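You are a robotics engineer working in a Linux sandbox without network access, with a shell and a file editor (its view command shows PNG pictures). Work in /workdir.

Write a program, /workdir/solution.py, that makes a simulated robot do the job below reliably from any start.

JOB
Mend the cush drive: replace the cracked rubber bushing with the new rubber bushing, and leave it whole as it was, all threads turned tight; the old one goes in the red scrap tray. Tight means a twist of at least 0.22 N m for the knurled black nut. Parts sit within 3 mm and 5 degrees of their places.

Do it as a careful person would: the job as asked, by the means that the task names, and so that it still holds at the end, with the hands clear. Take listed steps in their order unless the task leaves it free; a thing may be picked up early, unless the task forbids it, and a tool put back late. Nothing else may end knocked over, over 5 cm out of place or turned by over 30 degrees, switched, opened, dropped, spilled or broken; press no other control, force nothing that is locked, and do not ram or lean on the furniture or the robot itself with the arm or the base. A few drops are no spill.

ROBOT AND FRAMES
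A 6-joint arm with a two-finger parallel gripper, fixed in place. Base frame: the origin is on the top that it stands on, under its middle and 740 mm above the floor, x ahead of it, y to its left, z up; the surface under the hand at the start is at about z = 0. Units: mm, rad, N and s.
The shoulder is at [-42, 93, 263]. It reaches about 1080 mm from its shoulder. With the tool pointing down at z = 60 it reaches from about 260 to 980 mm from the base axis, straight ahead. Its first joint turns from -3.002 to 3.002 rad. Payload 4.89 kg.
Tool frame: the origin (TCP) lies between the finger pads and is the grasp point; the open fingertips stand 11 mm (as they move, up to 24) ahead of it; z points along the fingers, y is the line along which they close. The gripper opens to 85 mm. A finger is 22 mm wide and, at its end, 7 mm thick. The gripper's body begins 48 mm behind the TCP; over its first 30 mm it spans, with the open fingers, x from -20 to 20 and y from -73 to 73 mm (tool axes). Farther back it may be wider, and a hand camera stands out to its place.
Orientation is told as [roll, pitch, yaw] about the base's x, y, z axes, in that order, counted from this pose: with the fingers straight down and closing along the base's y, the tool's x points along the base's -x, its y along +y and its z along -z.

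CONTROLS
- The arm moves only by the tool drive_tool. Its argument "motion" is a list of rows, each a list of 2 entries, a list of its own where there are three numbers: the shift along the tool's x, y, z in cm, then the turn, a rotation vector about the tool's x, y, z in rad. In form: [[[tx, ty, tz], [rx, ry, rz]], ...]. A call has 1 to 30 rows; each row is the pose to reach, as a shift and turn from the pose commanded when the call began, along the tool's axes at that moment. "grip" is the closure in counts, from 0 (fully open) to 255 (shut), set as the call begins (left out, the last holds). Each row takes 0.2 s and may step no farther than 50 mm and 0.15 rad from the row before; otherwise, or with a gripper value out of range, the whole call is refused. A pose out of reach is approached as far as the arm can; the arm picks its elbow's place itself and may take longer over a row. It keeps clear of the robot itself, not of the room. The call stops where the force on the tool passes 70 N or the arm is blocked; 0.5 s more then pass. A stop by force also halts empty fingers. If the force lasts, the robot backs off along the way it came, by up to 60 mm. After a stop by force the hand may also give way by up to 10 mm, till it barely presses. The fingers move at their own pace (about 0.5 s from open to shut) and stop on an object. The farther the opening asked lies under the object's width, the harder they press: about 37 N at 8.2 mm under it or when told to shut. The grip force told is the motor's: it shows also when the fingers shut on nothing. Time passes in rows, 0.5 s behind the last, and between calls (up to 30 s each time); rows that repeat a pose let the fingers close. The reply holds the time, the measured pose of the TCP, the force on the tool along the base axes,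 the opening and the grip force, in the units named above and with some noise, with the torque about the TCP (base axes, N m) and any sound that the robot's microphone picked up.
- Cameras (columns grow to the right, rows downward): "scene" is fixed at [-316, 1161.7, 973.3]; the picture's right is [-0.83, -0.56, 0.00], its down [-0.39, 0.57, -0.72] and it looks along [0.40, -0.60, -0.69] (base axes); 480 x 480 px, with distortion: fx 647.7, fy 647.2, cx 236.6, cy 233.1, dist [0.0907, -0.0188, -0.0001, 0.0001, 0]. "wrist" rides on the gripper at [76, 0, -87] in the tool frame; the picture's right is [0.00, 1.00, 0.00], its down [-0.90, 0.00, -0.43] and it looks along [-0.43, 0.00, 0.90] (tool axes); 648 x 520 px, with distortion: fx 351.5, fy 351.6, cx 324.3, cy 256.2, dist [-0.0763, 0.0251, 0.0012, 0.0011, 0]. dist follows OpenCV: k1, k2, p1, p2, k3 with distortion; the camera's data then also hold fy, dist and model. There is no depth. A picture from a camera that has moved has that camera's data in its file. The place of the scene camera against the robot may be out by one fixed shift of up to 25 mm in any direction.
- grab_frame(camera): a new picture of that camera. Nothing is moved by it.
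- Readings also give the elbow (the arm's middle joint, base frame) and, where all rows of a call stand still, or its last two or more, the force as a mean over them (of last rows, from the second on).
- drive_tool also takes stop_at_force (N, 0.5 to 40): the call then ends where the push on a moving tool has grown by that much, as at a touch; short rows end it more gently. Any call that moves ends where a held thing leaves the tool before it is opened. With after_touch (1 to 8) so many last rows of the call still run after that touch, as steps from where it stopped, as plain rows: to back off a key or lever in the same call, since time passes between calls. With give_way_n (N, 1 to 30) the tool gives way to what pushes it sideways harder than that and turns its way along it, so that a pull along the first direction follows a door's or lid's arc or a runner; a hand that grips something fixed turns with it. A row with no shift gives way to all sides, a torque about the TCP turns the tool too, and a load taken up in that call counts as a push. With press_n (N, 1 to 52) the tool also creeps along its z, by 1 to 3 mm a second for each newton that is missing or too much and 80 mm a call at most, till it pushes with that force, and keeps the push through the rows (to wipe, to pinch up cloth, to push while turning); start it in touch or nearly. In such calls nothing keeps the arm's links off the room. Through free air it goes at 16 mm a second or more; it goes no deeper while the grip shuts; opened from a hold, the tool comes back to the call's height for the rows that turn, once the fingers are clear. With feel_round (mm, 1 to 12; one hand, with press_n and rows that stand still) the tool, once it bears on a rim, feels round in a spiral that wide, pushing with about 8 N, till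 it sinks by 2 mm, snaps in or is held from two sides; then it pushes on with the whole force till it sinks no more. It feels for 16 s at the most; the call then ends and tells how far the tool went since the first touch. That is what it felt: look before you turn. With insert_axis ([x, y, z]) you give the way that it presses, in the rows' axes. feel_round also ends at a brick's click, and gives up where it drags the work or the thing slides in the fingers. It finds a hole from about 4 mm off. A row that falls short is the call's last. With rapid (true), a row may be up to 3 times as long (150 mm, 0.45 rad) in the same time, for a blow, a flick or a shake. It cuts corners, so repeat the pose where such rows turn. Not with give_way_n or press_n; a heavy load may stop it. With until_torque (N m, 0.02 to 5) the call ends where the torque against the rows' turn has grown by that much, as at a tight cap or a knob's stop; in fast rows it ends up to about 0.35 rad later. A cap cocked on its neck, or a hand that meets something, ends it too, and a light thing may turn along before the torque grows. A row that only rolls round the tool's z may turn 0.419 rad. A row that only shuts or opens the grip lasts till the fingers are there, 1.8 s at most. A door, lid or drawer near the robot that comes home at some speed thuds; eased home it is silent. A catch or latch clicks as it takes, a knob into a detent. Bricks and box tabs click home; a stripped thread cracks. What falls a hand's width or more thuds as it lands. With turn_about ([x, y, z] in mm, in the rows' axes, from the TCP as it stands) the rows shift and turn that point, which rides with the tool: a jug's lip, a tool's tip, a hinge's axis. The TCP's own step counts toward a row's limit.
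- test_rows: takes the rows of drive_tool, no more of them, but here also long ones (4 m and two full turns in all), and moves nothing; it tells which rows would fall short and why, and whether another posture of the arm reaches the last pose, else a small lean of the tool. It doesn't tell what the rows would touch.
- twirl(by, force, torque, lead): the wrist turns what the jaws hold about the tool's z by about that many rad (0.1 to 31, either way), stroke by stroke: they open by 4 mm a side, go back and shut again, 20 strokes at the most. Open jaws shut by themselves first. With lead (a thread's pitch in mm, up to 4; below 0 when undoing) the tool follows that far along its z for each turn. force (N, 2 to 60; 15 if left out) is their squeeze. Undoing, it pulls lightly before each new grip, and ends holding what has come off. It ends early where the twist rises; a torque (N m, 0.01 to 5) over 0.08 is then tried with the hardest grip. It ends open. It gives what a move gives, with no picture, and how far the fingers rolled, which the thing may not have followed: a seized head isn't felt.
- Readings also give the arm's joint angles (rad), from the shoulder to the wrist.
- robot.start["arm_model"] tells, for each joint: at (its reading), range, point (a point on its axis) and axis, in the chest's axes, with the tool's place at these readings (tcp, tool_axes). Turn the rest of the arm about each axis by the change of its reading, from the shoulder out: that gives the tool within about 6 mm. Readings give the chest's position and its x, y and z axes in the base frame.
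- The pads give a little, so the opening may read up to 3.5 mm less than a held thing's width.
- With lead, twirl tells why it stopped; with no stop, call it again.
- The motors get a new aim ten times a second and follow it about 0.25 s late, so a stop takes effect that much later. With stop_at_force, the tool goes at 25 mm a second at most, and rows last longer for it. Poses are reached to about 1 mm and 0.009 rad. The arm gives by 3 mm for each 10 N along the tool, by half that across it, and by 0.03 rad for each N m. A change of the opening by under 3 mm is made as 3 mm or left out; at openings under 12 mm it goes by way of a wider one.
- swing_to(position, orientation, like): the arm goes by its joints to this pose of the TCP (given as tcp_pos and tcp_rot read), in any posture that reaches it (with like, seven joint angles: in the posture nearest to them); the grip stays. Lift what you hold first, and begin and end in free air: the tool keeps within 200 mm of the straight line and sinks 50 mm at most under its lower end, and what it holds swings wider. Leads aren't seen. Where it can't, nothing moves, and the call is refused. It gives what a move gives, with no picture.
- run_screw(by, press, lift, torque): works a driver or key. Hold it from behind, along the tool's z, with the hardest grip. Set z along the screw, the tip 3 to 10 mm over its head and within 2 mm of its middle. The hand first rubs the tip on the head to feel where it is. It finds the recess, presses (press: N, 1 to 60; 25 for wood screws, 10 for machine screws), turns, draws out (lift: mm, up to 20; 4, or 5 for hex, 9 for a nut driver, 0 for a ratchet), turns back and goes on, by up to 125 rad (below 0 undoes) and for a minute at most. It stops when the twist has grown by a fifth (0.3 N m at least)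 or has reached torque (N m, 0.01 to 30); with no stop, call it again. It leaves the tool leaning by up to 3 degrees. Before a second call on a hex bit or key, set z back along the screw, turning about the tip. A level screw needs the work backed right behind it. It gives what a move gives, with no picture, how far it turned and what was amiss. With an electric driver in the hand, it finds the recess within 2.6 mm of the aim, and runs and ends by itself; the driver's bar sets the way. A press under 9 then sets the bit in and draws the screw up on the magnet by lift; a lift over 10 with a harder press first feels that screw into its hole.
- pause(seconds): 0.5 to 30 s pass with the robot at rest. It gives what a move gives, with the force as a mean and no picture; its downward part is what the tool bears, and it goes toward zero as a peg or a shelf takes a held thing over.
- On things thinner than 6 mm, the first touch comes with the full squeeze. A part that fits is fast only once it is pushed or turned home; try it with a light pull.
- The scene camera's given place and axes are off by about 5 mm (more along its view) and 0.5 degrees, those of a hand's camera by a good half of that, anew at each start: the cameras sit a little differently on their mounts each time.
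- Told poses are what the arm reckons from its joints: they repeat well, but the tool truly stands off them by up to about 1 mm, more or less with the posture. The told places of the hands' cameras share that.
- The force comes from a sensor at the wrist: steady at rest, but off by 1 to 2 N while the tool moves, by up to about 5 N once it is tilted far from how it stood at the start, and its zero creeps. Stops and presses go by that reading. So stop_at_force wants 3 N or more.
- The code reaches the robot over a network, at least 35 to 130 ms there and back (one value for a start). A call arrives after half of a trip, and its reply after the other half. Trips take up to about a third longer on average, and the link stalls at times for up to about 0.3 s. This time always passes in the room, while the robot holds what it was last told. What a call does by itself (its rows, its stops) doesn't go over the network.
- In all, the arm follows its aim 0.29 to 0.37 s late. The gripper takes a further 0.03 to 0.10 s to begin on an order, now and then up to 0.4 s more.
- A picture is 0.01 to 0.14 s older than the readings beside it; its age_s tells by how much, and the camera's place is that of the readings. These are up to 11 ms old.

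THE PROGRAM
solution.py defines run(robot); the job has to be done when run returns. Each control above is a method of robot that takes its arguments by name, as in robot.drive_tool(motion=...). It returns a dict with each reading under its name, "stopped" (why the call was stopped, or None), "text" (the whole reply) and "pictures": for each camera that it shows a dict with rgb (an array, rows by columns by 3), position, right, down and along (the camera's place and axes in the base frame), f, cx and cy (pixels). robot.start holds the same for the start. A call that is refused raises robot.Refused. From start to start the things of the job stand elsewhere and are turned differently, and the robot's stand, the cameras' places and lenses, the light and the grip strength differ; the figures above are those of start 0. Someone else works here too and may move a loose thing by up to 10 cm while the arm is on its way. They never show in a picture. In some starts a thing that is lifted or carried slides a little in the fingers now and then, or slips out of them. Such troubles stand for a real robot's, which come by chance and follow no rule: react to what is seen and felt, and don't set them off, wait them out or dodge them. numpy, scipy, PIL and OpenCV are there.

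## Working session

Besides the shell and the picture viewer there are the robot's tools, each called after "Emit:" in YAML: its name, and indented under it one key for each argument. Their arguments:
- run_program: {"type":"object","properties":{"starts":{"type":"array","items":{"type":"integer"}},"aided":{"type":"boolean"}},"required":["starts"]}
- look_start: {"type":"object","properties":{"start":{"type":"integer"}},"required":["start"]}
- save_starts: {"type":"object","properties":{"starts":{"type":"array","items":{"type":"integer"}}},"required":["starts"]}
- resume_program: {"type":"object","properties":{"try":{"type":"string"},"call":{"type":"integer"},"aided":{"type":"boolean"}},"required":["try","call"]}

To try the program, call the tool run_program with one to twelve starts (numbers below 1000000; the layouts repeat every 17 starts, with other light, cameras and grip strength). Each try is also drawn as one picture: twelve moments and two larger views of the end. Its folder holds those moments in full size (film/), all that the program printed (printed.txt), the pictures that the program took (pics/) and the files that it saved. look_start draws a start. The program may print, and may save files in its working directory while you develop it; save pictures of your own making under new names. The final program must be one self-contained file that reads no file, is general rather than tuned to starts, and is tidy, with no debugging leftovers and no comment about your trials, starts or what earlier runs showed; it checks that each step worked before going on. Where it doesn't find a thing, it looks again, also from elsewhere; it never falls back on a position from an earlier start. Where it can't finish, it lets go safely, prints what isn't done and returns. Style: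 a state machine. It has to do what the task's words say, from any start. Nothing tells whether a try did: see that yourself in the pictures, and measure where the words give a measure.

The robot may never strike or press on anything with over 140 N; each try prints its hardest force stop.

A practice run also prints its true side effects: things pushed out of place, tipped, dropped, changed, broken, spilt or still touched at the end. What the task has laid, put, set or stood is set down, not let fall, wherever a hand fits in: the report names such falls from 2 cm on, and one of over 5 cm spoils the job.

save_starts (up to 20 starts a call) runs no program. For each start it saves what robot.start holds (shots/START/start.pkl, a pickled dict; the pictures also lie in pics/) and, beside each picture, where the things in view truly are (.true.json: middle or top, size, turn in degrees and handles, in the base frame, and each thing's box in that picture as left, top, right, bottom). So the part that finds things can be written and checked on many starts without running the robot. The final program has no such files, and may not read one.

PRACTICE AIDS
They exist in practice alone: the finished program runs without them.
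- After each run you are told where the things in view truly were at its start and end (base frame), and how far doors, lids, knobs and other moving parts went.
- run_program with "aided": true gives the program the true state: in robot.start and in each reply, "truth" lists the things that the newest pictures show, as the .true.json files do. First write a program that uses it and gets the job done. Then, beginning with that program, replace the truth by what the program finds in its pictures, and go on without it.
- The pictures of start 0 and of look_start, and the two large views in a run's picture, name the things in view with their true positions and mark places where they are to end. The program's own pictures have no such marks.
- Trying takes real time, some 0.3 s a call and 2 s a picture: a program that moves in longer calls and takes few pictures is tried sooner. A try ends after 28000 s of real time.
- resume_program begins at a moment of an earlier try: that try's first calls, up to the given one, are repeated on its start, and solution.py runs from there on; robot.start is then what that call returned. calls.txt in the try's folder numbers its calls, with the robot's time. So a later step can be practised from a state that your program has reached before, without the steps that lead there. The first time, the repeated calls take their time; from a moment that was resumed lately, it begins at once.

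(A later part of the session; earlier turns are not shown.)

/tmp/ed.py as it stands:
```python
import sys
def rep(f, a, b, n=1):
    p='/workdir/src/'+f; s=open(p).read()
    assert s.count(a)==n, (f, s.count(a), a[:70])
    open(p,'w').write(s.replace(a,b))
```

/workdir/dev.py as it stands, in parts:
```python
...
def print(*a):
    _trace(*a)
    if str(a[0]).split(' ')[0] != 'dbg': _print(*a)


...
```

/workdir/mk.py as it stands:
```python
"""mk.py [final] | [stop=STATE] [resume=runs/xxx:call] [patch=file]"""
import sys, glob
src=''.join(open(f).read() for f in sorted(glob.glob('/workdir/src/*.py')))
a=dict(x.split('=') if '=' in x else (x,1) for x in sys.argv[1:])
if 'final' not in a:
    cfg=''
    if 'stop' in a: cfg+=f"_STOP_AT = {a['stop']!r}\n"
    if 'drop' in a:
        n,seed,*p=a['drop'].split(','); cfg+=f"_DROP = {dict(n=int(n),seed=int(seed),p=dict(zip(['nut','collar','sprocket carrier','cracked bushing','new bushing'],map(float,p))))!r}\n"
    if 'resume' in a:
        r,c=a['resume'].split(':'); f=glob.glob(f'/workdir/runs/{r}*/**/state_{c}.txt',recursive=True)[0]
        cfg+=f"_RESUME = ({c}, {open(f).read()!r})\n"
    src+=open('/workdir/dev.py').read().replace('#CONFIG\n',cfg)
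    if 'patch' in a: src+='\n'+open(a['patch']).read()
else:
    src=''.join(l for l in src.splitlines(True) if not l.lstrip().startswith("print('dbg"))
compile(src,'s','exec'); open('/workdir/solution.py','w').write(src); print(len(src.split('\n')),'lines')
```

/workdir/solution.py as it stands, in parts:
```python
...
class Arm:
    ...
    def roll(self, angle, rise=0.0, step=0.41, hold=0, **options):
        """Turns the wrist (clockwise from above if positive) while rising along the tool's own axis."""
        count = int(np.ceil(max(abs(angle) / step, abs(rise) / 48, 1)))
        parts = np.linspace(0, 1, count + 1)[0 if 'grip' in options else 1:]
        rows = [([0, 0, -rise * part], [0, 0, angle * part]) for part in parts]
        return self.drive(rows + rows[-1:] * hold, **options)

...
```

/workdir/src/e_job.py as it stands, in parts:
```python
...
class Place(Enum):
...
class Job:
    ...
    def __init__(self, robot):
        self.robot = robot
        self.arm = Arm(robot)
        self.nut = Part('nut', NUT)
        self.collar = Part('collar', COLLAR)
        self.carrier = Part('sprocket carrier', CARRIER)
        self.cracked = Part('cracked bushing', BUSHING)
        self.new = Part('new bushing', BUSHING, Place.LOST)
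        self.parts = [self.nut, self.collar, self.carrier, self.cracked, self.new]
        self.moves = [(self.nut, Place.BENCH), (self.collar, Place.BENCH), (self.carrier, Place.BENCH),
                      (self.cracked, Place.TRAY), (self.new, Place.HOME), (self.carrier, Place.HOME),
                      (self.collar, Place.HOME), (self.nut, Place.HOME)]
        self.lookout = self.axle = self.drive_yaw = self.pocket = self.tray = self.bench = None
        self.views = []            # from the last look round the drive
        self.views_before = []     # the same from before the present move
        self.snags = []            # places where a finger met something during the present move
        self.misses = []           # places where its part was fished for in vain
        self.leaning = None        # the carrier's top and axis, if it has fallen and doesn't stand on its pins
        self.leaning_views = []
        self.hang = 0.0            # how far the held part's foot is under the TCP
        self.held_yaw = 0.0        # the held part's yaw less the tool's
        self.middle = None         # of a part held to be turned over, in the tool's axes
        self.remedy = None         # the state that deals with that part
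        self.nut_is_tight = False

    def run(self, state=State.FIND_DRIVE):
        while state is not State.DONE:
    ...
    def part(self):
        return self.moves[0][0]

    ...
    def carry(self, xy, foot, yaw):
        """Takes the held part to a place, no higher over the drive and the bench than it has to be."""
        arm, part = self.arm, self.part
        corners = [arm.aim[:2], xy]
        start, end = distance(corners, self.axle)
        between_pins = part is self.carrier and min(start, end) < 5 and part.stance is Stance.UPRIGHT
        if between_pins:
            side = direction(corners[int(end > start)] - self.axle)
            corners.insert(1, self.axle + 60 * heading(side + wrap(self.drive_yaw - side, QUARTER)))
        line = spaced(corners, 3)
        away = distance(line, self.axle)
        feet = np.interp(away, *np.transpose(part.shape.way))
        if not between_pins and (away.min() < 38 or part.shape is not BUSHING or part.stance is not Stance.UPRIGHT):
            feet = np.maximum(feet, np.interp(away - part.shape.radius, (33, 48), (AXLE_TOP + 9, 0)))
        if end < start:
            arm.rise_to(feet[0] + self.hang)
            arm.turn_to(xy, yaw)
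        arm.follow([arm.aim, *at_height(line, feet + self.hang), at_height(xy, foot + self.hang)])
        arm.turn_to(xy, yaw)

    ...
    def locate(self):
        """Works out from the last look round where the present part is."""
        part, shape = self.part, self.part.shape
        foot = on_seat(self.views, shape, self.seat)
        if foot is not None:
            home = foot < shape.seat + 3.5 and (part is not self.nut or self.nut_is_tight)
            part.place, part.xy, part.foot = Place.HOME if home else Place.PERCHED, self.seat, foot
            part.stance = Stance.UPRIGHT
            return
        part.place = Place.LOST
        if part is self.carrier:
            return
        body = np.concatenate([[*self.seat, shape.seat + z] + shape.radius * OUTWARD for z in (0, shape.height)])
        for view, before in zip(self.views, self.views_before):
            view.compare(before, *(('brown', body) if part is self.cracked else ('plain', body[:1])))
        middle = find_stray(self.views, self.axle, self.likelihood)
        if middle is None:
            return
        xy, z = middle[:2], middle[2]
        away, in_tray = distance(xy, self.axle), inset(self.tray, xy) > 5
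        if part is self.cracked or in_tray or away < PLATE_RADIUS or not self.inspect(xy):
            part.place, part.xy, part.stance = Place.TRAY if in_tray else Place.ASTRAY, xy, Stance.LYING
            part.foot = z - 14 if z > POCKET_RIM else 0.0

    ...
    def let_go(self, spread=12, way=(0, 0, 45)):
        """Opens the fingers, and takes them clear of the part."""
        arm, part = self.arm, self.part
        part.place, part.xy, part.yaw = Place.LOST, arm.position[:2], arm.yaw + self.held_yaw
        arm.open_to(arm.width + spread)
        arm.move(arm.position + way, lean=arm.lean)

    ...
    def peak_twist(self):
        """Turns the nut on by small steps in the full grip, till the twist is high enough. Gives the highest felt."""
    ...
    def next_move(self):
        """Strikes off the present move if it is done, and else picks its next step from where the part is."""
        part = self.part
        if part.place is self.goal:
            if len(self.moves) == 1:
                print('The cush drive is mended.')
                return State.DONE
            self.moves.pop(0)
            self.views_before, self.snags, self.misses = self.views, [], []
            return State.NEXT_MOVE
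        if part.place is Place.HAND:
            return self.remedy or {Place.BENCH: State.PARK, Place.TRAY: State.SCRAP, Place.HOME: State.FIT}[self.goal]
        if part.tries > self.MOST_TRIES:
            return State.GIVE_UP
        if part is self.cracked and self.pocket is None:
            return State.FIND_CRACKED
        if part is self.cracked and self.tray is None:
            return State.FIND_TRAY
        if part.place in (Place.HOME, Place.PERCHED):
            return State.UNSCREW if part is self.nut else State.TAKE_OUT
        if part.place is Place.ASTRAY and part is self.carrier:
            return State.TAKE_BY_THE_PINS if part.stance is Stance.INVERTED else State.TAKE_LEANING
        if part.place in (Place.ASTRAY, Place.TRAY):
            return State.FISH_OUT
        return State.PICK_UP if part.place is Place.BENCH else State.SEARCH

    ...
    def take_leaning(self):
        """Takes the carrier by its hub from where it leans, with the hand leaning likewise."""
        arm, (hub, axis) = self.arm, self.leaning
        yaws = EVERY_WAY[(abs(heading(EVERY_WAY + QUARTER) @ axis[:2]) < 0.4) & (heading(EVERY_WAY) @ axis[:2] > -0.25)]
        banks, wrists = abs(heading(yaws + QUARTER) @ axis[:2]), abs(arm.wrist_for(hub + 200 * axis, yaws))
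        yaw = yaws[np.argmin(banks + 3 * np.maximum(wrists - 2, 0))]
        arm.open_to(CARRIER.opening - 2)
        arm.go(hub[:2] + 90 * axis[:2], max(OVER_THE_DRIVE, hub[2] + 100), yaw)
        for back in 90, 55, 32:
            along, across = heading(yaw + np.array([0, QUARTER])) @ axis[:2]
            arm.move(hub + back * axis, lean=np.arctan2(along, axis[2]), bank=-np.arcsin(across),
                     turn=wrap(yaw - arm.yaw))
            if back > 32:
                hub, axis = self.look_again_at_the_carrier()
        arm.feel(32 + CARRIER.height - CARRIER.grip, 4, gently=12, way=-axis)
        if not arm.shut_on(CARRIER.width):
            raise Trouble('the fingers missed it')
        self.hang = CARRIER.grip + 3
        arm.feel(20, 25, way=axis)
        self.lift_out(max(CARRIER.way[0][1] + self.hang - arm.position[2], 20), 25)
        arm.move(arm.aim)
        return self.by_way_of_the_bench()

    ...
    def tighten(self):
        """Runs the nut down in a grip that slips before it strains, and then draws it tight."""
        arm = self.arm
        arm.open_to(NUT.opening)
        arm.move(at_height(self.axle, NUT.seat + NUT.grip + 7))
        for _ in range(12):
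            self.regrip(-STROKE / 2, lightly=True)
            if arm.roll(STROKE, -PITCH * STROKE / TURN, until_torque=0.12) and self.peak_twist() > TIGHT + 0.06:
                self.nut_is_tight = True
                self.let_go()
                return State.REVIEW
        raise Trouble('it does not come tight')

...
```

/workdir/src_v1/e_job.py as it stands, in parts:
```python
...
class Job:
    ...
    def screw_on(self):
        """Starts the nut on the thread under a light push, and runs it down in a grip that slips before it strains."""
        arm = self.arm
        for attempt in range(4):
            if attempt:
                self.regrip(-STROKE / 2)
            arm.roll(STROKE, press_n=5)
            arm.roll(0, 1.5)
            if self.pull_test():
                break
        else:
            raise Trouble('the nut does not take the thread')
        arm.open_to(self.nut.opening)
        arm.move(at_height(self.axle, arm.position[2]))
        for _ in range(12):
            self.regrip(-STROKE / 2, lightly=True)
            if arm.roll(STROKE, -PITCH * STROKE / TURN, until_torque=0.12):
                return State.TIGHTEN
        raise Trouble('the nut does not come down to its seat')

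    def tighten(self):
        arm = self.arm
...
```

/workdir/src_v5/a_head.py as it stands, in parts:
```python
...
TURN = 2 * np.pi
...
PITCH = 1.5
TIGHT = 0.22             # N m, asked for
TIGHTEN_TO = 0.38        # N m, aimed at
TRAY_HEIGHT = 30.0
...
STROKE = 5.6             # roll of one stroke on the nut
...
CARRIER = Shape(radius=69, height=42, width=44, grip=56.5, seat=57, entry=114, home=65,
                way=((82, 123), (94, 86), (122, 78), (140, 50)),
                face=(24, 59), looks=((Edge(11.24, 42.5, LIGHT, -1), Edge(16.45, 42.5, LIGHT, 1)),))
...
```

View /workdir/view/teeth.png

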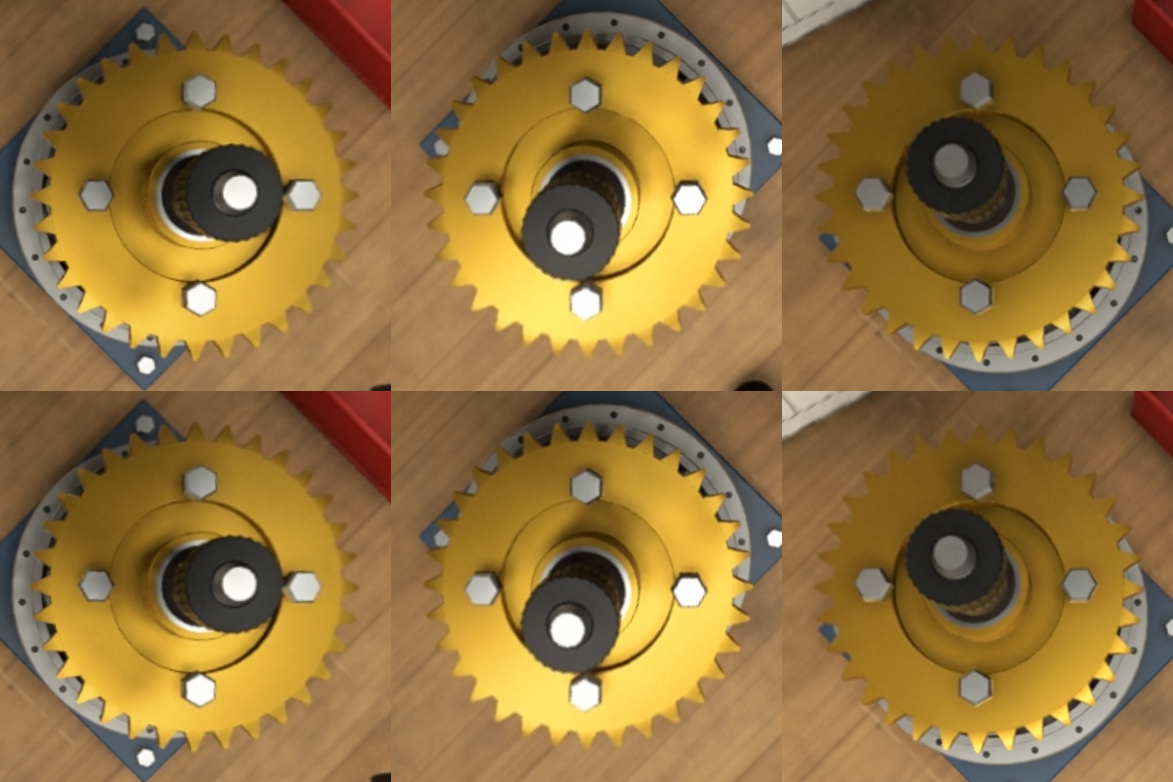

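```bash
cd /tmp && cp /workdir/solution.py /workdir/final_057.py && python3 - <<'E'
from ed import rep
rep('a_head.py', "TIGHT = 0.22             # N m, asked for\n", "TIGHT = 0.22 + 0.06      # N m: what is asked for, and a margin for the sensor's error\n")
rep('e_job.py', "        self.nut_is_tight = False\n\n", "        self.twist = 0.0           # with which the nut has been drawn down\n\n")
rep('e_job.py', "(part is not self.nut or self.nut_is_tight)", "(part is not self.nut or self.twist > TIGHT)")
rep('e_job.py', "        self.nut_is_tight = False\n", "        self.twist = 0.0\n")
rep('e_job.py', """            if arm.roll(STROKE, -PITCH * STROKE / TURN, until_torque=0.12) and self.peak_twist() > TIGHT + 0.06:
                self.nut_is_tight = True
                self.let_go()
""", """            if arm.roll(STROKE, -PITCH * STROKE / TURN, until_torque=0.12):
                self.twist = self.peak_twist()
            if self.twist > TIGHT:
                self.let_go()
""")
rep('e_job.py', "print('The cush drive is mended.')", "print(f'The cush drive is mended; its nut took a twist of {self.twist:.2f} N m.')")
rep('e_job.py', "        self.hang = CARRIER.grip + 3\n", "        self.hang, self.held_yaw = CARRIER.grip + 3, self.carrier.yaw - arm.yaw\n")
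rep('e_job.py', """        arm, part = self.arm, self.part
        if not (arm.holding and part.place is Place.HAND):
""", """        arm, part = self.arm, self.part
        if part is self.carrier and part.place is Place.HAND:
            part.yaw = arm.yaw + self.held_yaw
        if not (arm.holding and part.place is Place.HAND):
""")
E
cd /workdir && grep -n "TIGHT\|twist" src/*.py | cut -c1-160; python3 mk.py final; awk 'length>120' solution.py; diff final_057.py solution.py
```

```text
src/a_head.py:36:TIGHT = 0.22 + 0.06      # N m: what is asked for, and a margin for the sensor's error
src/a_head.py:37:TIGHTEN_TO = 0.38        # N m, aimed at
src/e_job.py:37:    TIGHTEN = auto()
src/e_job.py:82:        self.twist = 0.0           # with which the nut has been drawn down
src/e_job.py:318:            home = foot < shape.seat + 3.5 and (part is not self.nut or self.twist > TIGHT)
src/e_job.py:413:    def peak_twist(self):
src/e_job.py:414:        """Turns the nut on by small steps in the full grip, till the twist is high enough. Gives the highest felt."""
src/e_job.py:420:            if peak >= TIGHTEN_TO:
src/e_job.py:498:                print(f'The cush drive is mended; its nut took a twist of {self.twist:.2f} N m.')
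src/e_job.py:561:        self.twist = 0.0
src/e_job.py:749:        """Lowers the held part onto its seat. If it catches, it is twisted and then felt round under a light push."""
src/e_job.py:754:        for remedy in (None, 'twist', 'twist', 'feel round'):
src/e_job.py:757:            elif remedy == 'twist' and part is not self.carrier:
src/e_job.py:785:                return State.TIGHTEN
src/e_job.py:796:                self.twist = self.peak_twist()
src/e_job.py:797:            if self.twist > TIGHT:
1668 lines
36c36
< TIGHT = 0.22             # N m, asked for
---
> TIGHT = 0.22 + 0.06      # N m: what is asked for, and a margin for the sensor's error
917c917
<         self.nut_is_tight = False
---
>         self.twist = 0.0           # with which the nut has been drawn down
1153c1153
<             home = foot < shape.seat + 3.5 and (part is not self.nut or self.nut_is_tight)
---
>             home = foot < shape.seat + 3.5 and (part is not self.nut or self.twist > TIGHT)
1331c1331
<                 print('The cush drive is mended.')
---
>                 print(f'The cush drive is mended; its nut took a twist of {self.twist:.2f} N m.')
1393c1393
<         self.nut_is_tight = False
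---
>         self.twist = 0.0
1472c1472
<         self.hang = CARRIER.grip + 3
---
>         self.hang, self.held_yaw = CARRIER.grip + 3, self.carrier.yaw - arm.yaw
1622,1623c1622,1624
<             if arm.roll(STROKE, -PITCH * STROKE / TURN, until_torque=0.12) and self.peak_twist() > TIGHT + 0.06:
<                 self.nut_is_tight = True
---
>             if arm.roll(STROKE, -PITCH * STROKE / TURN, until_torque=0.12):
>                 self.twist = self.peak_twist()
>             if self.twist > TIGHT:
1646a1648,1649
>         if part is self.carrier and part.place is Place.HAND:
>             part.yaw = arm.yaw + self.held_yaw
```

```bash
cd /tmp && python3 - <<'E'
from ed import rep
rep('e_job.py', """            if arm.roll(STROKE, -PITCH * STROKE / TURN, until_torque=0.12):
                self.twist = self.peak_twist()
""", """            resists = arm.roll(STROKE, -PITCH * STROKE / TURN, until_torque=0.12)
            self.twist = self.peak_twist() if resists else 0.0
""")
E
cd /workdir && python3 mk.py
```

```text
1841 lines
```

Emit:
run_program:
  starts: [216,212,218,215]
  aided: true

```text
start 216: the program ran to its end; ended at 524 s after 334 calls; force stops 0; side effects: none; picture: runs/058_start216/film.png
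truly, at the start (base frame, mm): new rubber bushing middle [645.0, -273.0, 16.0], turned 76.0 degrees; black rubber bushing middle [534.0, -357.0, 61.0], turned 135.0 degrees; gold sprocket carrier middle [492.0, -357.0, 78.0], turned 135.0 degrees; axle collar middle [492.0, -357.0, 108.0], turned 135.0 degrees; knurled black nut middle [492.0, -357.0, 124.0], turned 135.0 degrees; cracked rubber bushing middle [492.0, -315.0, 61.0], turned 135.0 degrees; red scrap tray inside top [354.0, -198.0, 4.0], turned 135.0 degrees; small yellow marked gear middle [484.0, -25.0, 9.0], turned 130.0 degrees; red scrap tray middle [354.0, -198.0, 15.0], turned 135.0 degrees
truly, at the end (base frame, mm): black rubber bushing middle [534.0, -357.0, 61.0], turned 135.0 degrees; gold sprocket carrier middle [492.0, -357.0, 78.0], turned 135.0 degrees; axle collar middle [492.0, -357.0, 108.0], turned 135.0 degrees; knurled black nut middle [492.0, -357.0, 124.0], turned -108.0 degrees; cracked rubber bushing middle [352.0, -198.0, 20.0], turned 135.0 degrees; red scrap tray inside top [354.0, -198.0, 4.0], turned 135.0 degrees; leaflet middle [312.0, -566.0, 133.0], turned 118.0 degrees; red scrap tray middle [354.0, -198.0, 15.0], turned 135.0 degrees; blue brake shoes box middle [796.0, -364.0, 16.0], turned 137.0 degrees
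The cush drive is mended; its nut took a twist of 0.53 N m.

start 212: the program ran to its end; ended at 529 s after 329 calls; force stops 0; side effects: none; picture: runs/058_start212/film.png
truly, at the start (base frame, mm): new rubber bushing middle [257.0, -360.0, 16.0], turned -82.0 degrees; black rubber bushing middle [463.0, -357.0, 61.0], turned 135.0 degrees; gold sprocket carrier middle [421.0, -357.0, 78.0], turned 135.0 degrees; axle collar middle [421.0, -357.0, 108.0], turned 135.0 degrees; knurled black nut middle [421.0, -357.0, 124.0], turned 135.0 degrees; red scrap tray inside top [283.0, -198.0, 4.0], turned 135.0 degrees; leaflet middle [139.0, -546.0, 133.0], turned 148.0 degrees; red scrap tray middle [283.0, -198.0, 15.0], turned 135.0 degrees; blue brake shoes box middle [725.0, -364.0, 16.0], turned 137.0 degrees
truly, at the end (base frame, mm): black rubber bushing middle [463.0, -357.0, 61.0], turned 135.0 degrees; gold sprocket carrier middle [421.0, -357.0, 78.0], turned 136.0 degrees; axle collar middle [421.0, -357.0, 108.0], turned 136.0 degrees; knurled black nut middle [421.0, -357.0, 124.0], turned -117.0 degrees; cracked rubber bushing middle [281.0, -197.0, 20.0], turned 135.0 degrees; red scrap tray inside top [283.0, -198.0, 4.0], turned 135.0 degrees; red scrap tray middle [283.0, -198.0, 15.0], turned 135.0 degrees; leaflet middle [139.0, -546.0, 133.0], turned 148.0 degrees; blue brake shoes box middle [725.0, -364.0, 16.0], turned 137.0 degrees
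The cush drive is mended; its nut took a twist of 0.54 N m.

start 218: the program ran to its end; ended at 593 s after 381 calls; force stops 0; side effects: none; picture: runs/058_start218/film.png
truly, at the start (base frame, mm): new rubber bushing middle [348.0, 360.0, 16.0], turned 40.0 degrees; black rubber bushing middle [357.0, 533.0, 61.0], turned -135.0 degrees; gold sprocket carrier middle [357.0, 491.0, 78.0], turned -135.0 degrees; axle collar middle [357.0, 491.0, 108.0], turned -135.0 degrees; knurled black nut middle [357.0, 491.0, 124.0], turned -135.0 degrees; cracked rubber bushing middle [315.0, 491.0, 61.0], turned -135.0 degrees; red scrap tray inside top [198.0, 354.0, 4.0], turned -135.0 degrees; small yellow marked gear middle [25.0, 484.0, 9.0], turned -140.0 degrees; red scrap tray middle [198.0, 354.0, 15.0], turned -135.0 degrees
truly, at the end (base frame, mm): black rubber bushing middle [357.0, 533.0, 61.0], turned -135.0 degrees; gold sprocket carrier middle [357.0, 492.0, 78.0], turned -135.0 degrees; axle collar middle [357.0, 492.0, 108.0], turned -135.0 degrees; knurled black nut middle [357.0, 491.0, 124.0], turned 34.0 degrees; cracked rubber bushing middle [198.0, 353.0, 20.0], turned -135.0 degrees; red scrap tray inside top [198.0, 354.0, 4.0], turned -135.0 degrees; leaflet middle [488.0, 238.0, 133.0], turned -144.0 degrees; red scrap tray middle [198.0, 354.0, 15.0], turned -135.0 degrees; blue brake shoes box middle [364.0, 795.0, 16.0], turned -133.0 degrees
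PICK_UP (new bushing): it has been moved
The cush drive is mended; its nut took a twist of 0.42 N m.

start 215: the program ran to its end; ended at 617 s after 397 calls; force stops 0; side effects: none; picture: runs/058_start215/film.png
truly, at the start (base frame, mm): new rubber bushing middle [745.0, 52.0, 16.0], turned -122.0 degrees; black rubber bushing middle [630.0, 125.0, 61.0], turned 180.0 degrees; gold sprocket carrier middle [600.0, 95.0, 78.0], turned 180.0 degrees; axle collar middle [600.0, 95.0, 108.0], turned 180.0 degrees; knurled black nut middle [600.0, 95.0, 124.0], turned 180.0 degrees; red scrap tray inside top [390.0, 110.0, 4.0], turned 180.0 degrees; small yellow marked gear middle [360.0, 325.0, 9.0], turned 174.0 degrees
truly, at the end (base frame, mm): black rubber bushing middle [630.0, 124.0, 61.0], turned 180.0 degrees; gold sprocket carrier middle [600.0, 95.0, 78.0], turned 180.0 degrees; axle collar middle [600.0, 95.0, 108.0], turned -165.0 degrees; knurled black nut middle [600.0, 95.0, 124.0], turned -58.0 degrees; cracked rubber bushing middle [389.0, 109.0, 20.0], turned -180.0 degrees; red scrap tray inside top [390.0, 110.0, 4.0], turned 180.0 degrees; leaflet middle [689.0, -173.0, 133.0], turned -165.0 degrees; red scrap tray middle [390.0, 110.0, 15.0], turned 180.0 degrees; blue brake shoes box middle [820.0, 305.0, 16.0], turned -178.0 degrees
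FIT (nut): the part slipped out of the fingers
PARK (nut): the part slipped out of the fingers
The cush drive is mended; its nut took a twist of 0.41 N m.
```

```bash
cd /workdir && python3 mk.py drop=4,3,0,0,1,0,0
```

```text
1842 lines
```

Emit:
run_program:
  starts: [3,12,7,16]
  aided: true

```text
start 3: the program ran to its end; ended at 875 s after 568 calls; force stops 1, the hardest at 70 N; side effects: none; picture: runs/059_start3/film.png
truly, at the start (base frame, mm): new rubber bushing middle [398.0, -404.0, 16.0], turned 25.0 degrees; black rubber bushing middle [534.0, -273.0, 61.0], turned -45.0 degrees; black rubber bushing middle [492.0, -315.0, 61.0], turned -45.0 degrees; gold sprocket carrier middle [534.0, -315.0, 78.0], turned -45.0 degrees; axle collar middle [534.0, -315.0, 108.0], turned -45.0 degrees; knurled black nut middle [534.0, -315.0, 124.0], turned -45.0 degrees; cracked rubber bushing middle [534.0, -357.0, 61.0], turned -45.0 degrees; red scrap tray inside top [672.0, -474.0, 4.0], turned -45.0 degrees; leaflet middle [699.0, -61.0, 133.0], turned -61.0 degrees; blue brake shoes box middle [230.0, -308.0, 16.0], turned -43.0 degrees
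truly, at the end (base frame, mm): new rubber bushing middle [534.0, -357.0, 61.0], turned 125.0 degrees; gold sprocket carrier middle [534.0, -315.0, 78.0], turned 45.0 degrees; axle collar middle [534.0, -315.0, 108.0], turned -45.0 degrees; knurled black nut middle [534.0, -315.0, 124.0], turned 109.0 degrees; cracked rubber bushing middle [672.0, -474.0, 20.0], turned -45.0 degrees; red scrap tray inside top [672.0, -474.0, 4.0], turned -45.0 degrees; leaflet middle [699.0, -61.0, 133.0], turned -61.0 degrees; red scrap tray middle [672.0, -474.0, 15.0], turned -45.0 degrees; blue brake shoes box middle [230.0, -308.0, 16.0], turned -43.0 degrees
RIG dropped sprocket carrier at r89 foot100 tilt0.00
PARK (sprocket carrier): the part slipped out of the fingers
TAKE_LEANING (sprocket carrier): the fingers missed it
TAKE_LEANING (sprocket carrier): stopped in row 1: the force on the tool passed its limit at 70 N (the readings are from after the stop); the commanded pose is now the measured one
RIG dropped sprocket carrier at r245 foot48 tilt0.00
PARK (sprocket carrier): the part slipped out of the fingers
RIG dropped sprocket carrier at r52 foot123 tilt0.00
FIT (sprocket carrier): the part slipped out of the fingers
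The cush drive is mended; its nut took a twist of 0.40 N m.

start 12: the program ran to its end; ended at 807 s after 524 calls; force stops 0; side effects: none; picture: runs/059_start12/film.png
truly, at the start (base frame, mm): new rubber bushing middle [645.0, -273.0, 16.0], turned 76.0 degrees; black rubber bushing middle [449.0, -357.0, 61.0], turned 135.0 degrees; gold sprocket carrier middle [491.0, -357.0, 78.0], turned 135.0 degrees; axle collar middle [491.0, -357.0, 108.0], turned 135.0 degrees; knurled black nut middle [491.0, -357.0, 124.0], turned 135.0 degrees; cracked rubber bushing middle [491.0, -315.0, 61.0], turned 135.0 degrees; red scrap tray inside top [354.0, -198.0, 4.0], turned 135.0 degrees; leaflet middle [312.0, -566.0, 133.0], turned 118.0 degrees
truly, at the end (base frame, mm): new rubber bushing middle [491.0, -316.0, 61.0], turned -75.0 degrees; gold sprocket carrier middle [492.0, -357.0, 78.0], turned -135.0 degrees; axle collar middle [491.0, -357.0, 108.0], turned 135.0 degrees; knurled black nut middle [491.0, -357.0, 124.0], turned -61.0 degrees; cracked rubber bushing middle [346.0, -196.0, 20.0], turned 136.0 degrees; red scrap tray inside top [348.0, -195.0, 4.0], turned 136.0 degrees; leaflet middle [312.0, -566.0, 133.0], turned 118.0 degrees; red scrap tray middle [348.0, -195.0, 15.0], turned 136.0 degrees; blue brake shoes box middle [795.0, -364.0, 16.0], turned 137.0 degrees
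RIG dropped sprocket carrier at r71 foot123 tilt0.00
PARK (sprocket carrier): the part slipped out of the fingers
RIG dropped sprocket carrier at r236 foot49 tilt0.00
PARK (sprocket carrier): the part slipped out of the fingers
PICK_UP (sprocket carrier): it has been moved
RIG dropped sprocket carrier at r152 foot50 tilt0.00
FIT (sprocket carrier): the part slipped out of the fingers
RIG dropped sprocket carrier at r146 foot86 tilt0.00
PARK (sprocket carrier): the part slipped out of the fingers
The cush drive is mended; its nut took a twist of 0.44 N m.

start 7: the program ran to its end; ended at 686 s after 452 calls; force stops 0; side effects: none; picture: runs/059_start7/film.png
truly, at the start (base frame, mm): new rubber bushing middle [525.0, -417.0, 16.0], turned -74.0 degrees; black rubber bushing middle [463.0, -357.0, 61.0], turned 135.0 degrees; gold sprocket carrier middle [421.0, -357.0, 78.0], turned 135.0 degrees; axle collar middle [421.0, -357.0, 108.0], turned 135.0 degrees; knurled black nut middle [421.0, -357.0, 124.0], turned 135.0 degrees; red scrap tray inside top [283.0, -198.0, 4.0], turned 135.0 degrees; leaflet middle [247.0, -491.0, 133.0], turned 136.0 degrees; red scrap tray middle [283.0, -198.0, 15.0], turned 135.0 degrees
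truly, at the end (base frame, mm): black rubber bushing middle [463.0, -357.0, 61.0], turned 135.0 degrees; gold sprocket carrier middle [421.0, -357.0, 78.0], turned 45.0 degrees; axle collar middle [421.0, -357.0, 108.0], turned 150.0 degrees; knurled black nut middle [421.0, -357.0, 124.0], turned -87.0 degrees; cracked rubber bushing middle [281.0, -199.0, 20.0], turned 135.0 degrees; red scrap tray inside top [283.0, -198.0, 4.0], turned 135.0 degrees; leaflet middle [247.0, -491.0, 133.0], turned 136.0 degrees; red scrap tray middle [283.0, -198.0, 15.0], turned 135.0 degrees; blue brake shoes box middle [725.0, -364.0, 16.0], turned 137.0 degrees
RIG dropped sprocket carrier at r170 foot50 tilt0.00
PARK (sprocket carrier): the part slipped out of the fingers
RIG dropped sprocket carrier at r116 foot79 tilt0.00
FIT (sprocket carrier): the part slipped out of the fingers
RIG dropped sprocket carrier at r108 foot82 tilt0.00
FIT (sprocket carrier): the part slipped out of the fingers
RIG dropped sprocket carrier at r144 foot85 tilt0.00
PARK (sprocket carrier): the part slipped out of the fingers
The cush drive is mended; its nut took a twist of 0.46 N m.

start 16: the program ran to its end; ended at 581 s after 360 calls; force stops 0; side effects: none; picture: runs/059_start16/film.png
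truly, at the start (base frame, mm): new rubber bushing middle [207.0, 775.0, 16.0], turned -93.0 degrees; black rubber bushing middle [175.0, 580.0, 61.0], turned -90.0 degrees; gold sprocket carrier middle [205.0, 550.0, 78.0], turned -90.0 degrees; axle collar middle [205.0, 550.0, 108.0], turned -90.0 degrees; knurled black nut middle [205.0, 550.0, 124.0], turned -90.0 degrees; red scrap tray inside top [190.0, 340.0, 4.0], turned -90.0 degrees; leaflet middle [423.0, 497.0, 133.0], turned -90.0 degrees; red scrap tray middle [190.0, 340.0, 15.0], turned -90.0 degrees
truly, at the end (base frame, mm): black rubber bushing middle [175.0, 580.0, 61.0], turned -90.0 degrees; gold sprocket carrier middle [205.0, 550.0, 78.0], turned 180.0 degrees; axle collar middle [205.0, 550.0, 108.0], turned -45.0 degrees; knurled black nut middle [205.0, 550.0, 124.0], turned 50.0 degrees; cracked rubber bushing middle [195.0, 329.0, 20.0], turned -90.0 degrees; red scrap tray inside top [195.0, 329.0, 4.0], turned -89.0 degrees; leaflet middle [423.0, 497.0, 133.0], turned -90.0 degrees; red scrap tray middle [195.0, 329.0, 15.0], turned -89.0 degrees; blue brake shoes box middle [-5.0, 770.0, 16.0], turned -88.0 degrees
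RIG dropped sprocket carrier at r16 foot123 tilt0.00
PARK (sprocket carrier): the part slipped out of the fingers
RIG dropped sprocket carrier at r144 foot50 tilt0.00
PARK (sprocket carrier): the part slipped out of the fingers
The cush drive is mended; its nut took a twist of 0.40 N m.
```

```bash
cd /workdir && awk '/RIG dropped/{c++} c==1' runs/059_start3/trace.txt | awk '/== REVIEW|== SEARCH/{r=1} /^== [^RS]|^== RECOVER|^--/{r=0} !(r && /^  [0-9]/)' | cut -c1-190 | head -90
```

```text
RIG dropped sprocket carrier at r89 foot100 tilt0.00
  111 t194.4 21r  p[485.7,-390.0,156.5] r[-0.002,0.004,0.653] q-1.6 F[-0.21,0.14,-0.14] T-0.01 w0.0 rig 
PARK (sprocket carrier): the part slipped out of the fingers
== RECOVER sprocket carrier (after call 111)
  112 t195.8 2r {'grip': 231} p[485.7,-390.0,156.5] r[-0.002,0.004,0.653] q-1.6 F[-0.23,0.14,-0.15] T0.0 w8.0  
  113 t196.9 2r  p[485.6,-389.8,197.1] r[-0.002,0.004,0.653] q-1.6 F[-0.1,-0.2,-0.9] T-0.03 w8.0  
  114 t198.1 2r  p[485.6,-389.9,196.9] r[0.005,-0.003,0.653] q-1.6 F[0.1,0.3,-1.0] T-0.04 w8.0  
== REVIEW sprocket carrier (after call 114)
dbg seat 0.11 [ 2.  -2.  37.5]
-- sprocket carrier LOST UPRIGHT [ 533.1 -314.3] foot 57.0 yaw 37 goal BENCH tries 2 (after call 130)
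== SEARCH sprocket carrier (after call 130)
dbg leaning 0.1 0.058 [ 469.9 -411.5   58.3] 54.5 -103 centre [ 473.7 -394.8   46.1]
-- sprocket carrier ASTRAY LYING [ 469.9 -411.5] foot 57.0 yaw 37 goal BENCH tries 2 (after call 136)
== TAKE_LEANING sprocket carrier (after call 136)
  137 t225.2 2r {'grip': 93} p[460.3,-398.3,340.1] r[0.004,0.002,-3.122] q2.1 F[0.14,0.29,-0.4] T-0.01 w54.4  
  138 t227.0 5r  p[460.4,-398.2,340.0] r[0.003,0.003,-1.752] q0.7 F[-0.1,0.0,-0.4] T-0.01 w54.4  
  139 t228.8 5r  p[453.2,-482.5,183.4] r[-0.004,0.004,-1.838] q0.7 F[0.1,0.2,0.0] T0.01 w54.4  
  140 t231.3 9r  p[453.4,-483.2,111.2] r[-0.024,0.948,-1.827] q0.3 F[-0.8,-1.6,0.7] T0.02 w54.4  
  141 PIC ([474.0, -396.0, 49.0], -33.0, 54)
dbg leaning 0.099 0.046 [ 470.  -411.4   59.3] 54.6 -103 centre [ 473.8 -394.7   47.1]
  142 t232.7 2r  p[459.9,-455.7,91.5] r[-0.028,0.956,-1.829] q0.4 F[-1.0,-2.2,1.0] T0.0 w54.4  
  143 PIC ([474.0, -396.0, 49.0], -33.0, 54)
dbg leaning 0.099 0.04 [ 469.9 -411.4   59.6] 54.7 -103 centre [ 473.7 -394.7   47.5]
  144 t234.0 2r  p[464.2,-437.0,78.6] r[-0.026,0.956,-1.829] q0.4 F[-1.0,-2.2,0.7] T-0.02 w54.4  
  145 t236.0 7r {'stop_at_force': 4} p[466.0,-427.5,71.7] r[-0.028,0.956,-1.831] q0.4 F[-0.8,-2.2,1.7] T-0.01 w54.4 TOUCH 
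  146 t237.6 2r {'grip': 255} p[465.6,-428.3,72.3] r[-0.025,0.954,-1.829] q0.4 F[-1.19,-3.43,3.45] T0.01 w0.0  
TAKE_LEANING (sprocket carrier): the fingers missed it
== RECOVER sprocket carrier (after call 146)
  147 t238.9 2r {'grip': 231} p[465.7,-427.8,71.9] r[-0.038,0.953,-1.839] q0.4 F[-1.5,-3.37,3.52] T0.05 w8.0  
  148 t240.1 2r  p[465.7,-427.9,112.0] r[-0.04,0.953,-1.841] q0.4 F[-0.4,-2.0,0.8] T0.04 w8.0  
  149 t242.6 9r  p[465.9,-427.9,184.2] r[-0.002,-0.002,-1.838] q0.8 F[-0.1,0.3,-0.9] T-0.01 w8.0  
== REVIEW sprocket carrier (after call 149)
dbg seat 0.13 [ 1.  -2.  33.5]
-- sprocket carrier LOST LYING [ 469.9 -411.5] foot 57.0 yaw 37 goal BENCH tries 4 (after call 165)
== SEARCH sprocket carrier (after call 165)
dbg leaning 0.088 0.057 [ 470.7 -403.1   59.1] 54.1 -113 centre [ 477.2 -387.4   46.8]
-- sprocket carrier ASTRAY LYING [ 470.7 -403.1] foot 57.0 yaw 37 goal BENCH tries 4 (after call 171)
== TAKE_LEANING sprocket carrier (after call 171)
  172 t271.0 2r {'grip': 93} p[464.1,-390.8,340.0] r[0.002,-0.003,-3.108] q2.1 F[0.28,0.08,-0.43] T0.0 w54.4  
  173 t272.6 4r  p[464.2,-390.3,339.9] r[0.002,-0.004,-1.99] q1.0 F[0.2,0.0,-0.1] T0.0 w54.4  
  174 t274.3 5r  p[442.6,-469.7,184.0] r[-0.004,-0.004,-2.095] q1.0 F[0.1,0.0,-0.4] T0.01 w54.4  
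  175 t276.9 9r  p[443.4,-470.8,111.9] r[-0.101,0.944,-2.095] q0.5 F[-0.7,-1.8,0.6] T0.05 w54.4  
  176 PIC ([478.0, -389.0, 49.0], -43.0, 53)
dbg leaning 0.088 0.045 [ 470.7 -403.1   59.3] 54.1 -112 centre [ 477.2 -387.4   47. ]
  177 t278.2 2r  p[454.1,-443.8,91.8] r[-0.103,0.944,-2.094] q0.5 F[-0.9,-2.2,0.5] T0.04 w54.4  
  178 PIC ([478.0, -389.0, 49.0], -43.0, 53)
dbg leaning 0.088 0.039 [ 470.7 -403.1   59.5] 54.2 -112 centre [ 477.2 -387.3   47.2]
  179 t279.6 2r  p[460.3,-427.2,78.6] r[-0.115,0.941,-2.096] q0.5 F[-0.9,-2.1,0.8] T0.04 w54.4  
  180 t282.0 7r {'stop_at_force': 4} p[466.1,-414.3,68.4] r[-0.11,0.939,-2.096] q0.5 F[-0.7,-4.5,2.8] T-0.01 w54.8  
  181 t283.2 2r {'grip': 255} p[464.9,-420.0,72.7] r[-0.105,0.933,-2.096] q0.5 F[-0.56,-8.96,6.66] T0.04 w0.0 stopped in row 1: the force on the tool passed its limit at 70 N (the readings a
TAKE_LEANING (sprocket carrier): stopped in row 1: the force on the tool passed its limit at 70 N (the readings are from after the stop); the commanded pose is now the measured one
== RECOVER sprocket carrier (after call 181)
  182 t284.5 2r {'grip': 231} p[465.0,-420.0,72.6] r[-0.105,0.933,-2.096] q0.5 F[-0.52,-1.56,0.34] T0.07 w8.0  
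  183 t285.7 2r  p[465.6,-420.3,112.2] r[-0.105,0.933,-2.094] q0.5 F[-0.7,-2.0,0.4] T0.03 w8.0  
  184 t288.2 9r  p[466.2,-420.2,184.3] r[0.003,0.002,-2.099] q1.1 F[-0.5,-0.3,-0.3] T-0.01 w8.0  
== REVIEW sprocket carrier (after call 184)
dbg seat 0.14 [ 2.  -1.  25.5]
-- sprocket carrier LOST LYING [ 470.7 -403.1] foot 57.0 yaw 37 goal BENCH tries 6 (after call 200)
== SEARCH sprocket carrier (after call 200)
dbg leaning 0.063 0.033 [ 462.4 -386.    56.7] 46.9 -148 centre [ 475.4 -377.9   42.3]
-- sprocket carrier ASTRAY LYING [ 462.4 -386. ] foot 57.0 yaw 37 goal BENCH tries 6 (after call 206)
== TAKE_LEANING sprocket carrier (after call 206)
  207 t316.8 2r {'grip': 93} p[464.6,-379.1,339.7] r[0.002,0.002,-3.096] q2.1 F[-0.02,0.12,-0.18] T-0.01 w54.0  
  208 t318.2 3r  p[464.6,-379.0,339.7] r[0.002,0.004,-2.486] q1.5 F[0.1,0.0,-0.1] T0.0 w54.0  
  209 t319.9 5r  p[406.2,-421.0,183.8] r[0.002,0.002,-2.616] q1.5 F[0.1,0.2,0.0] T0.0 w54.0  
  210 t322.4 8r  p[406.8,-421.3,118.4] r[-0.024,0.818,-2.62] q1.0 F[-0.1,-1.3,-0.1] T0.13 w54.0  
  211 PIC ([476.0, -379.0, 43.0], -66.0, 46)
dbg leaning 0.063 0.027 [ 462.4 -386.    56.5] 47.0 -148 centre [ 475.4 -377.9   42.2]
  212 t323.8 2r  p[428.1,-406.9,93.9] r[-0.025,0.817,-2.62] q1.1 F[-0.3,-2.0,-0.4] T0.18 w54.0  
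  213 PIC ([476.0, -379.0, 43.0], -66.0, 46)
dbg leaning 0.063 0.025 [ 462.4 -386.    56.4] 46.9 -148 centre [ 475.4 -377.9   42.1]
  214 t325.1 2r  p[442.8,-398.1,78.2] r[-0.025,0.817,-2.62] q1.1 F[-0.5,-1.4,0.1] T0.1 w54.0  
  215 t327.3 7r {'stop_at_force': 4} p[453.7,-391.6,66.0] r[-0.023,0.817,-2.62] q1.1 F[-0.3,-1.6,0.2] T0.15 w54.0  
  216 t329.4 2r {'grip': 255} p[453.2,-391.7,66.2] r[-0.023,0.817,-2.62] q1.1 F[-0.76,-1.65,0.08] T0.09 w43.2  
  217 t330.9 1r {'stop_at_force': 25} p[441.0,-399.4,79.7] r[-0.024,0.82,-2.62] q1.1 F[0.0,-1.3,-5.0] T0.13 w43.2  
  218 t335.8 3r {'stop_at_force': 25} p[441.1,-399.2,182.2] r[-0.025,0.822,-2.62] q1.1 F[-0.5,-1.5,-5.6] T0.1 w43.2  
  219 t338.1 8r  p[441.2,-399.4,182.5] r[-0.002,0.004,-2.618] q1.6 F[-0.1,-0.1,-4.9] T-0.01 w43.2  
-- sprocket carrier HAND LYING [ 462.4 -386. ] foot 57.0 yaw 37 goal BENCH tries 6 (after call 219)
== PARK sprocket carrier (after call 219)
```

```bash
cd /workdir && for s in 16 7; do echo "#### $s"; awk '/^-- sprocket|RIG/{print; p=1; next} /PIC \(/ && p==1 {print; p=0}' runs/059_start$s/trace.txt | cut -c1-130 | head -44; done
```

```text
#### 16
dbg make_out 1.0 -0.56 -0.62 Sighting(xy=array([207.6, 776.5]), stance=<Stance.UPRIGHT: 1>, yaw=0.0)
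dbg make_out 1.0 -0.59 -0.81 Sighting(xy=array([207.6, 776.5]), stance=<Stance.UPRIGHT: 1>, yaw=0.0)
dbg make_out 1.0 -0.46 -0.74 Sighting(xy=array([207.2, 776.1]), stance=<Stance.UPRIGHT: 1>, yaw=0.0)
dbg make_out 1.0 -0.51 -0.56 Sighting(xy=array([207.7, 775.9]), stance=<Stance.UPRIGHT: 1>, yaw=0.0)
-- nut HOME UPRIGHT [204.7 549.9] foot 117.0 yaw -0 goal BENCH tries 0 (after call 17)
-- nut HAND UPRIGHT [204.7 549.9] foot 126.4 yaw -0 goal BENCH tries 0 (after call 46)
  56 PIC ([153.0, 702.0, 7.0], -4.0, 0)
dbg make_out 0.98 -0.61 -0.65 Sighting(xy=array([152.5, 702. ]), stance=<Stance.UPRIGHT: 1>, yaw=0.0)
-- nut BENCH UPRIGHT [152.5 702. ] foot 0.0 yaw 0 goal BENCH tries 1 (after call 69)
-- collar HOME UPRIGHT [204.7 549.9] foot 99.0 yaw -0 goal BENCH tries 0 (after call 69)
-- collar HAND UPRIGHT [204.7 549.9] foot 99.0 yaw -0 goal BENCH tries 0 (after call 76)
  86 PIC ([244.0, 698.0, 9.0], -45.0, 0)
dbg make_out 0.76 -0.65 0.93 Sighting(xy=array([244. , 698.2]), stance=<Stance.UPRIGHT: 1>, yaw=0.0)
-- collar BENCH UPRIGHT [244.  698.2] foot 0.0 yaw -360 goal BENCH tries 1 (after call 99)
-- sprocket carrier HOME UPRIGHT [204.7 549.9] foot 57.0 yaw -0 goal BENCH tries 0 (after call 99)
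-- sprocket carrier HAND UPRIGHT [204.7 549.9] foot 57.0 yaw -0 goal BENCH tries 0 (after call 107)
RIG dropped sprocket carrier at r16 foot123 tilt0.00
  117 PIC ([125.0, 433.0, 26.0], -177.0, 9)
-- sprocket carrier LOST UPRIGHT [204.7 549.9] foot 57.0 yaw 2 goal BENCH tries 2 (after call 128)
  130 PIC ([125.0, 433.0, 26.0], -177.0, 9)
-- sprocket carrier ASTRAY LYING [121.7 433.4] foot 57.0 yaw 2 goal BENCH tries 2 (after call 134)
  139 PIC ([125.0, 433.0, 26.0], -177.0, 9)
-- sprocket carrier HAND LYING [121.7 433.4] foot 57.0 yaw 2 goal BENCH tries 2 (after call 147)
RIG dropped sprocket carrier at r144 foot50 tilt0.00
  157 PIC ([58.0, 483.0, 21.0], -164.0, 0)
-- sprocket carrier LOST LYING [121.7 433.4] foot 57.0 yaw 11 goal BENCH tries 4 (after call 168)
  170 PIC ([58.0, 483.0, 21.0], -164.0, 0)
-- sprocket carrier BENCH UPRIGHT [ 57.5 483. ] foot 0.0 yaw 16 goal BENCH tries 4 (after call 176)
-- cracked bushing HOME UPRIGHT [204.7 549.9] foot 45.0 yaw -0 goal TRAY tries 0 (after call 176)
-- cracked bushing HOME UPRIGHT [174.7 520. ] foot 45.0 yaw -0 goal TRAY tries 0 (after call 176)
-- cracked bushing HAND UPRIGHT [174.7 520. ] foot 45.0 yaw -0 goal TRAY tries 0 (after call 184)
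  195 PIC ([195.0, 329.0, 20.0], -90.0, 0)
-- new bushing BENCH UPRIGHT [207.6 776.5] foot 45.0 yaw -0 goal HOME tries 0 (after call 206)
  210 PIC ([207.0, 775.0, 16.0], -93.0, 0)
dbg make_out 1.0 -0.58 -0.78 Sighting(xy=array([207.3, 774.8]), stance=<Stance.UPRIGHT: 1>, yaw=0.0)
  212 PIC ([207.0, 775.0, 16.0], -93.0, 0)
-- new bushing HAND UPRIGHT [207.3 774.8] foot 0.0 yaw 0 goal HOME tries 0 (after call 214)
  231 PIC ([175.0, 520.0, 61.0], -148.0, 0)
-- new bushing HOME UPRIGHT [174.7 520. ] foot 45.0 yaw -48 goal HOME tries 1 (after call 242)
-- sprocket carrier BENCH UPRIGHT [ 57.5 483. ] foot 0.0 yaw 16 goal HOME tries 4 (after call 242)
  245 PIC ([58.0, 483.0, 21.0], -164.0, 0)
-- sprocket carrier HAND UPRIGHT [ 57.3 483. ] foot 0.0 yaw 16 goal HOME tries 4 (after call 249)
  253 PIC ([206.0, 550.0, 144.0], 180.0, 0)
-- sprocket carrier HOME UPRIGHT [204.7 549.9] foot 58.0 yaw 360 goal HOME tries 5 (after call 273)
#### 7
dbg make_out 1.0 -0.57 -0.67 Sighting(xy=array([ 525.7, -417.6]), stance=<Stance.UPRIGHT: 1>, yaw=0.0)
dbg make_out 1.0 -0.61 -0.79 Sighting(xy=array([ 525.9, -417.4]), stance=<Stance.UPRIGHT: 1>, yaw=0.0)
dbg make_out 0.9 -0.56 -0.76 Sighting(xy=array([ 525.7, -416.9]), stance=<Stance.UPRIGHT: 1>, yaw=0.0)
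dbg make_out 0.75 -0.54 -0.67 Sighting(xy=array([ 524.7, -416.9]), stance=<Stance.UPRIGHT: 1>, yaw=0.0)
dbg make_out 0.67 -0.51 -0.51 Sighting(xy=array([ 524.7, -416.9]), stance=<Stance.UPRIGHT: 1>, yaw=0.0)
-- nut HOME UPRIGHT [ 420.9 -356.9] foot 117.0 yaw 45 goal BENCH tries 0 (after call 18)
-- nut HAND UPRIGHT [ 420.9 -356.9] foot 126.4 yaw 45 goal BENCH tries 0 (after call 47)
  57 PIC ([450.0, -177.0, 7.0], -140.0, 0)
dbg make_out 0.76 -0.62 -0.64 Sighting(xy=array([ 449.8, -177.1]), stance=<Stance.UPRIGHT: 1>, yaw=0.0)
-- nut BENCH UPRIGHT [ 449.8 -177.1] foot 0.0 yaw 0 goal BENCH tries 1 (after call 70)
-- collar HOME UPRIGHT [ 420.9 -356.9] foot 99.0 yaw 45 goal BENCH tries 0 (after call 70)
-- collar HAND UPRIGHT [ 420.9 -356.9] foot 99.0 yaw 45 goal BENCH tries 0 (after call 77)
  88 PIC ([609.0, -385.0, 9.0], 150.0, 0)
dbg make_out 1.0 -0.6 0.21 Sighting(xy=array([ 609., -385.]), stance=<Stance.UPRIGHT: 1>, yaw=0.0)
-- collar BENCH UPRIGHT [ 609. -385.] foot 0.0 yaw 0 goal BENCH tries 1 (after call 101)
-- sprocket carrier HOME UPRIGHT [ 420.9 -356.9] foot 57.0 yaw 45 goal BENCH tries 0 (after call 101)
-- sprocket carrier HAND UPRIGHT [ 420.9 -356.9] foot 57.0 yaw 45 goal BENCH tries 0 (after call 108)
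RIG dropped sprocket carrier at r170 foot50 tilt0.00
  119 PIC ([558.0, -269.0, 21.0], 159.0, 0)
-- sprocket carrier LOST UPRIGHT [ 420.9 -356.9] foot 57.0 yaw 64 goal BENCH tries 2 (after call 130)
  132 PIC ([558.0, -269.0, 21.0], 159.0, 0)
-- sprocket carrier BENCH UPRIGHT [ 558.2 -268.3] foot 0.0 yaw 69 goal BENCH tries 2 (after call 139)
-- cracked bushing HOME UPRIGHT [ 420.9 -356.9] foot 45.0 yaw 45 goal TRAY tries 0 (after call 139)
-- cracked bushing HOME UPRIGHT [ 420.9 -314.5] foot 45.0 yaw 45 goal TRAY tries 0 (after call 139)
-- cracked bushing HAND UPRIGHT [ 420.9 -314.5] foot 45.0 yaw 45 goal TRAY tries 0 (after call 147)
  162 PIC ([281.0, -199.0, 20.0], 135.0, 0)
-- new bushing BENCH UPRIGHT [ 525.7 -417.6] foot 45.0 yaw 45 goal HOME tries 0 (after call 169)
  173 PIC ([525.0, -417.0, 16.0], -74.0, 0)
dbg make_out 1.0 -0.62 -0.9 Sighting(xy=array([ 524.9, -416.5]), stance=<Stance.UPRIGHT: 1>, yaw=0.0)
  175 PIC ([525.0, -417.0, 16.0], -74.0, 0)
-- new bushing HAND UPRIGHT [ 524.9 -416.5] foot 0.0 yaw -0 goal HOME tries 0 (after call 177)
  192 PIC ([421.0, -315.0, 61.0], 45.0, 0)
-- new bushing HOME UPRIGHT [ 420.9 -314.5] foot 44.5 yaw -242 goal HOME tries 1 (after call 203)
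-- sprocket carrier BENCH UPRIGHT [ 558.2 -268.3] foot 0.0 yaw 69 goal HOME tries 2 (after call 203)
  206 PIC ([558.0, -269.0, 21.0], 159.0, 0)
-- sprocket carrier HAND UPRIGHT [ 558.1 -268.5] foot 0.0 yaw 69 goal HOME tries 2 (after call 210)
RIG dropped sprocket carrier at r116 foot79 tilt0.00
  223 PIC ([531.0, -253.0, 21.0], 73.0, 0)
-- sprocket carrier LOST UPRIGHT [ 558.1 -268.5] foot 0.0 yaw 57 goal HOME tries 4 (after call 234)
  236 PIC ([531.0, -253.0, 21.0], 73.0, 0)
-- sprocket carrier BENCH UPRIGHT [ 530.8 -252.8] foot 0.0 yaw 73 goal HOME tries 4 (after call 243)
  246 PIC ([531.0, -253.0, 21.0], 73.0, 0)
-- sprocket carrier HAND UPRIGHT [ 530.8 -253. ] foot 0.0 yaw 73 goal HOME tries 4 (after call 250)
RIG dropped sprocket carrier at r108 foot82 tilt0.00
```

```bash
cd /workdir && python3 mk.py final && awk 'length>120' solution.py; grep -c "dbg\|truth\|_Spy" solution.py; md5sum solution.py
```

```text
1668 lines
0
8e83adec933e2d4b3be3d7299afdf8d2  solution.py
```

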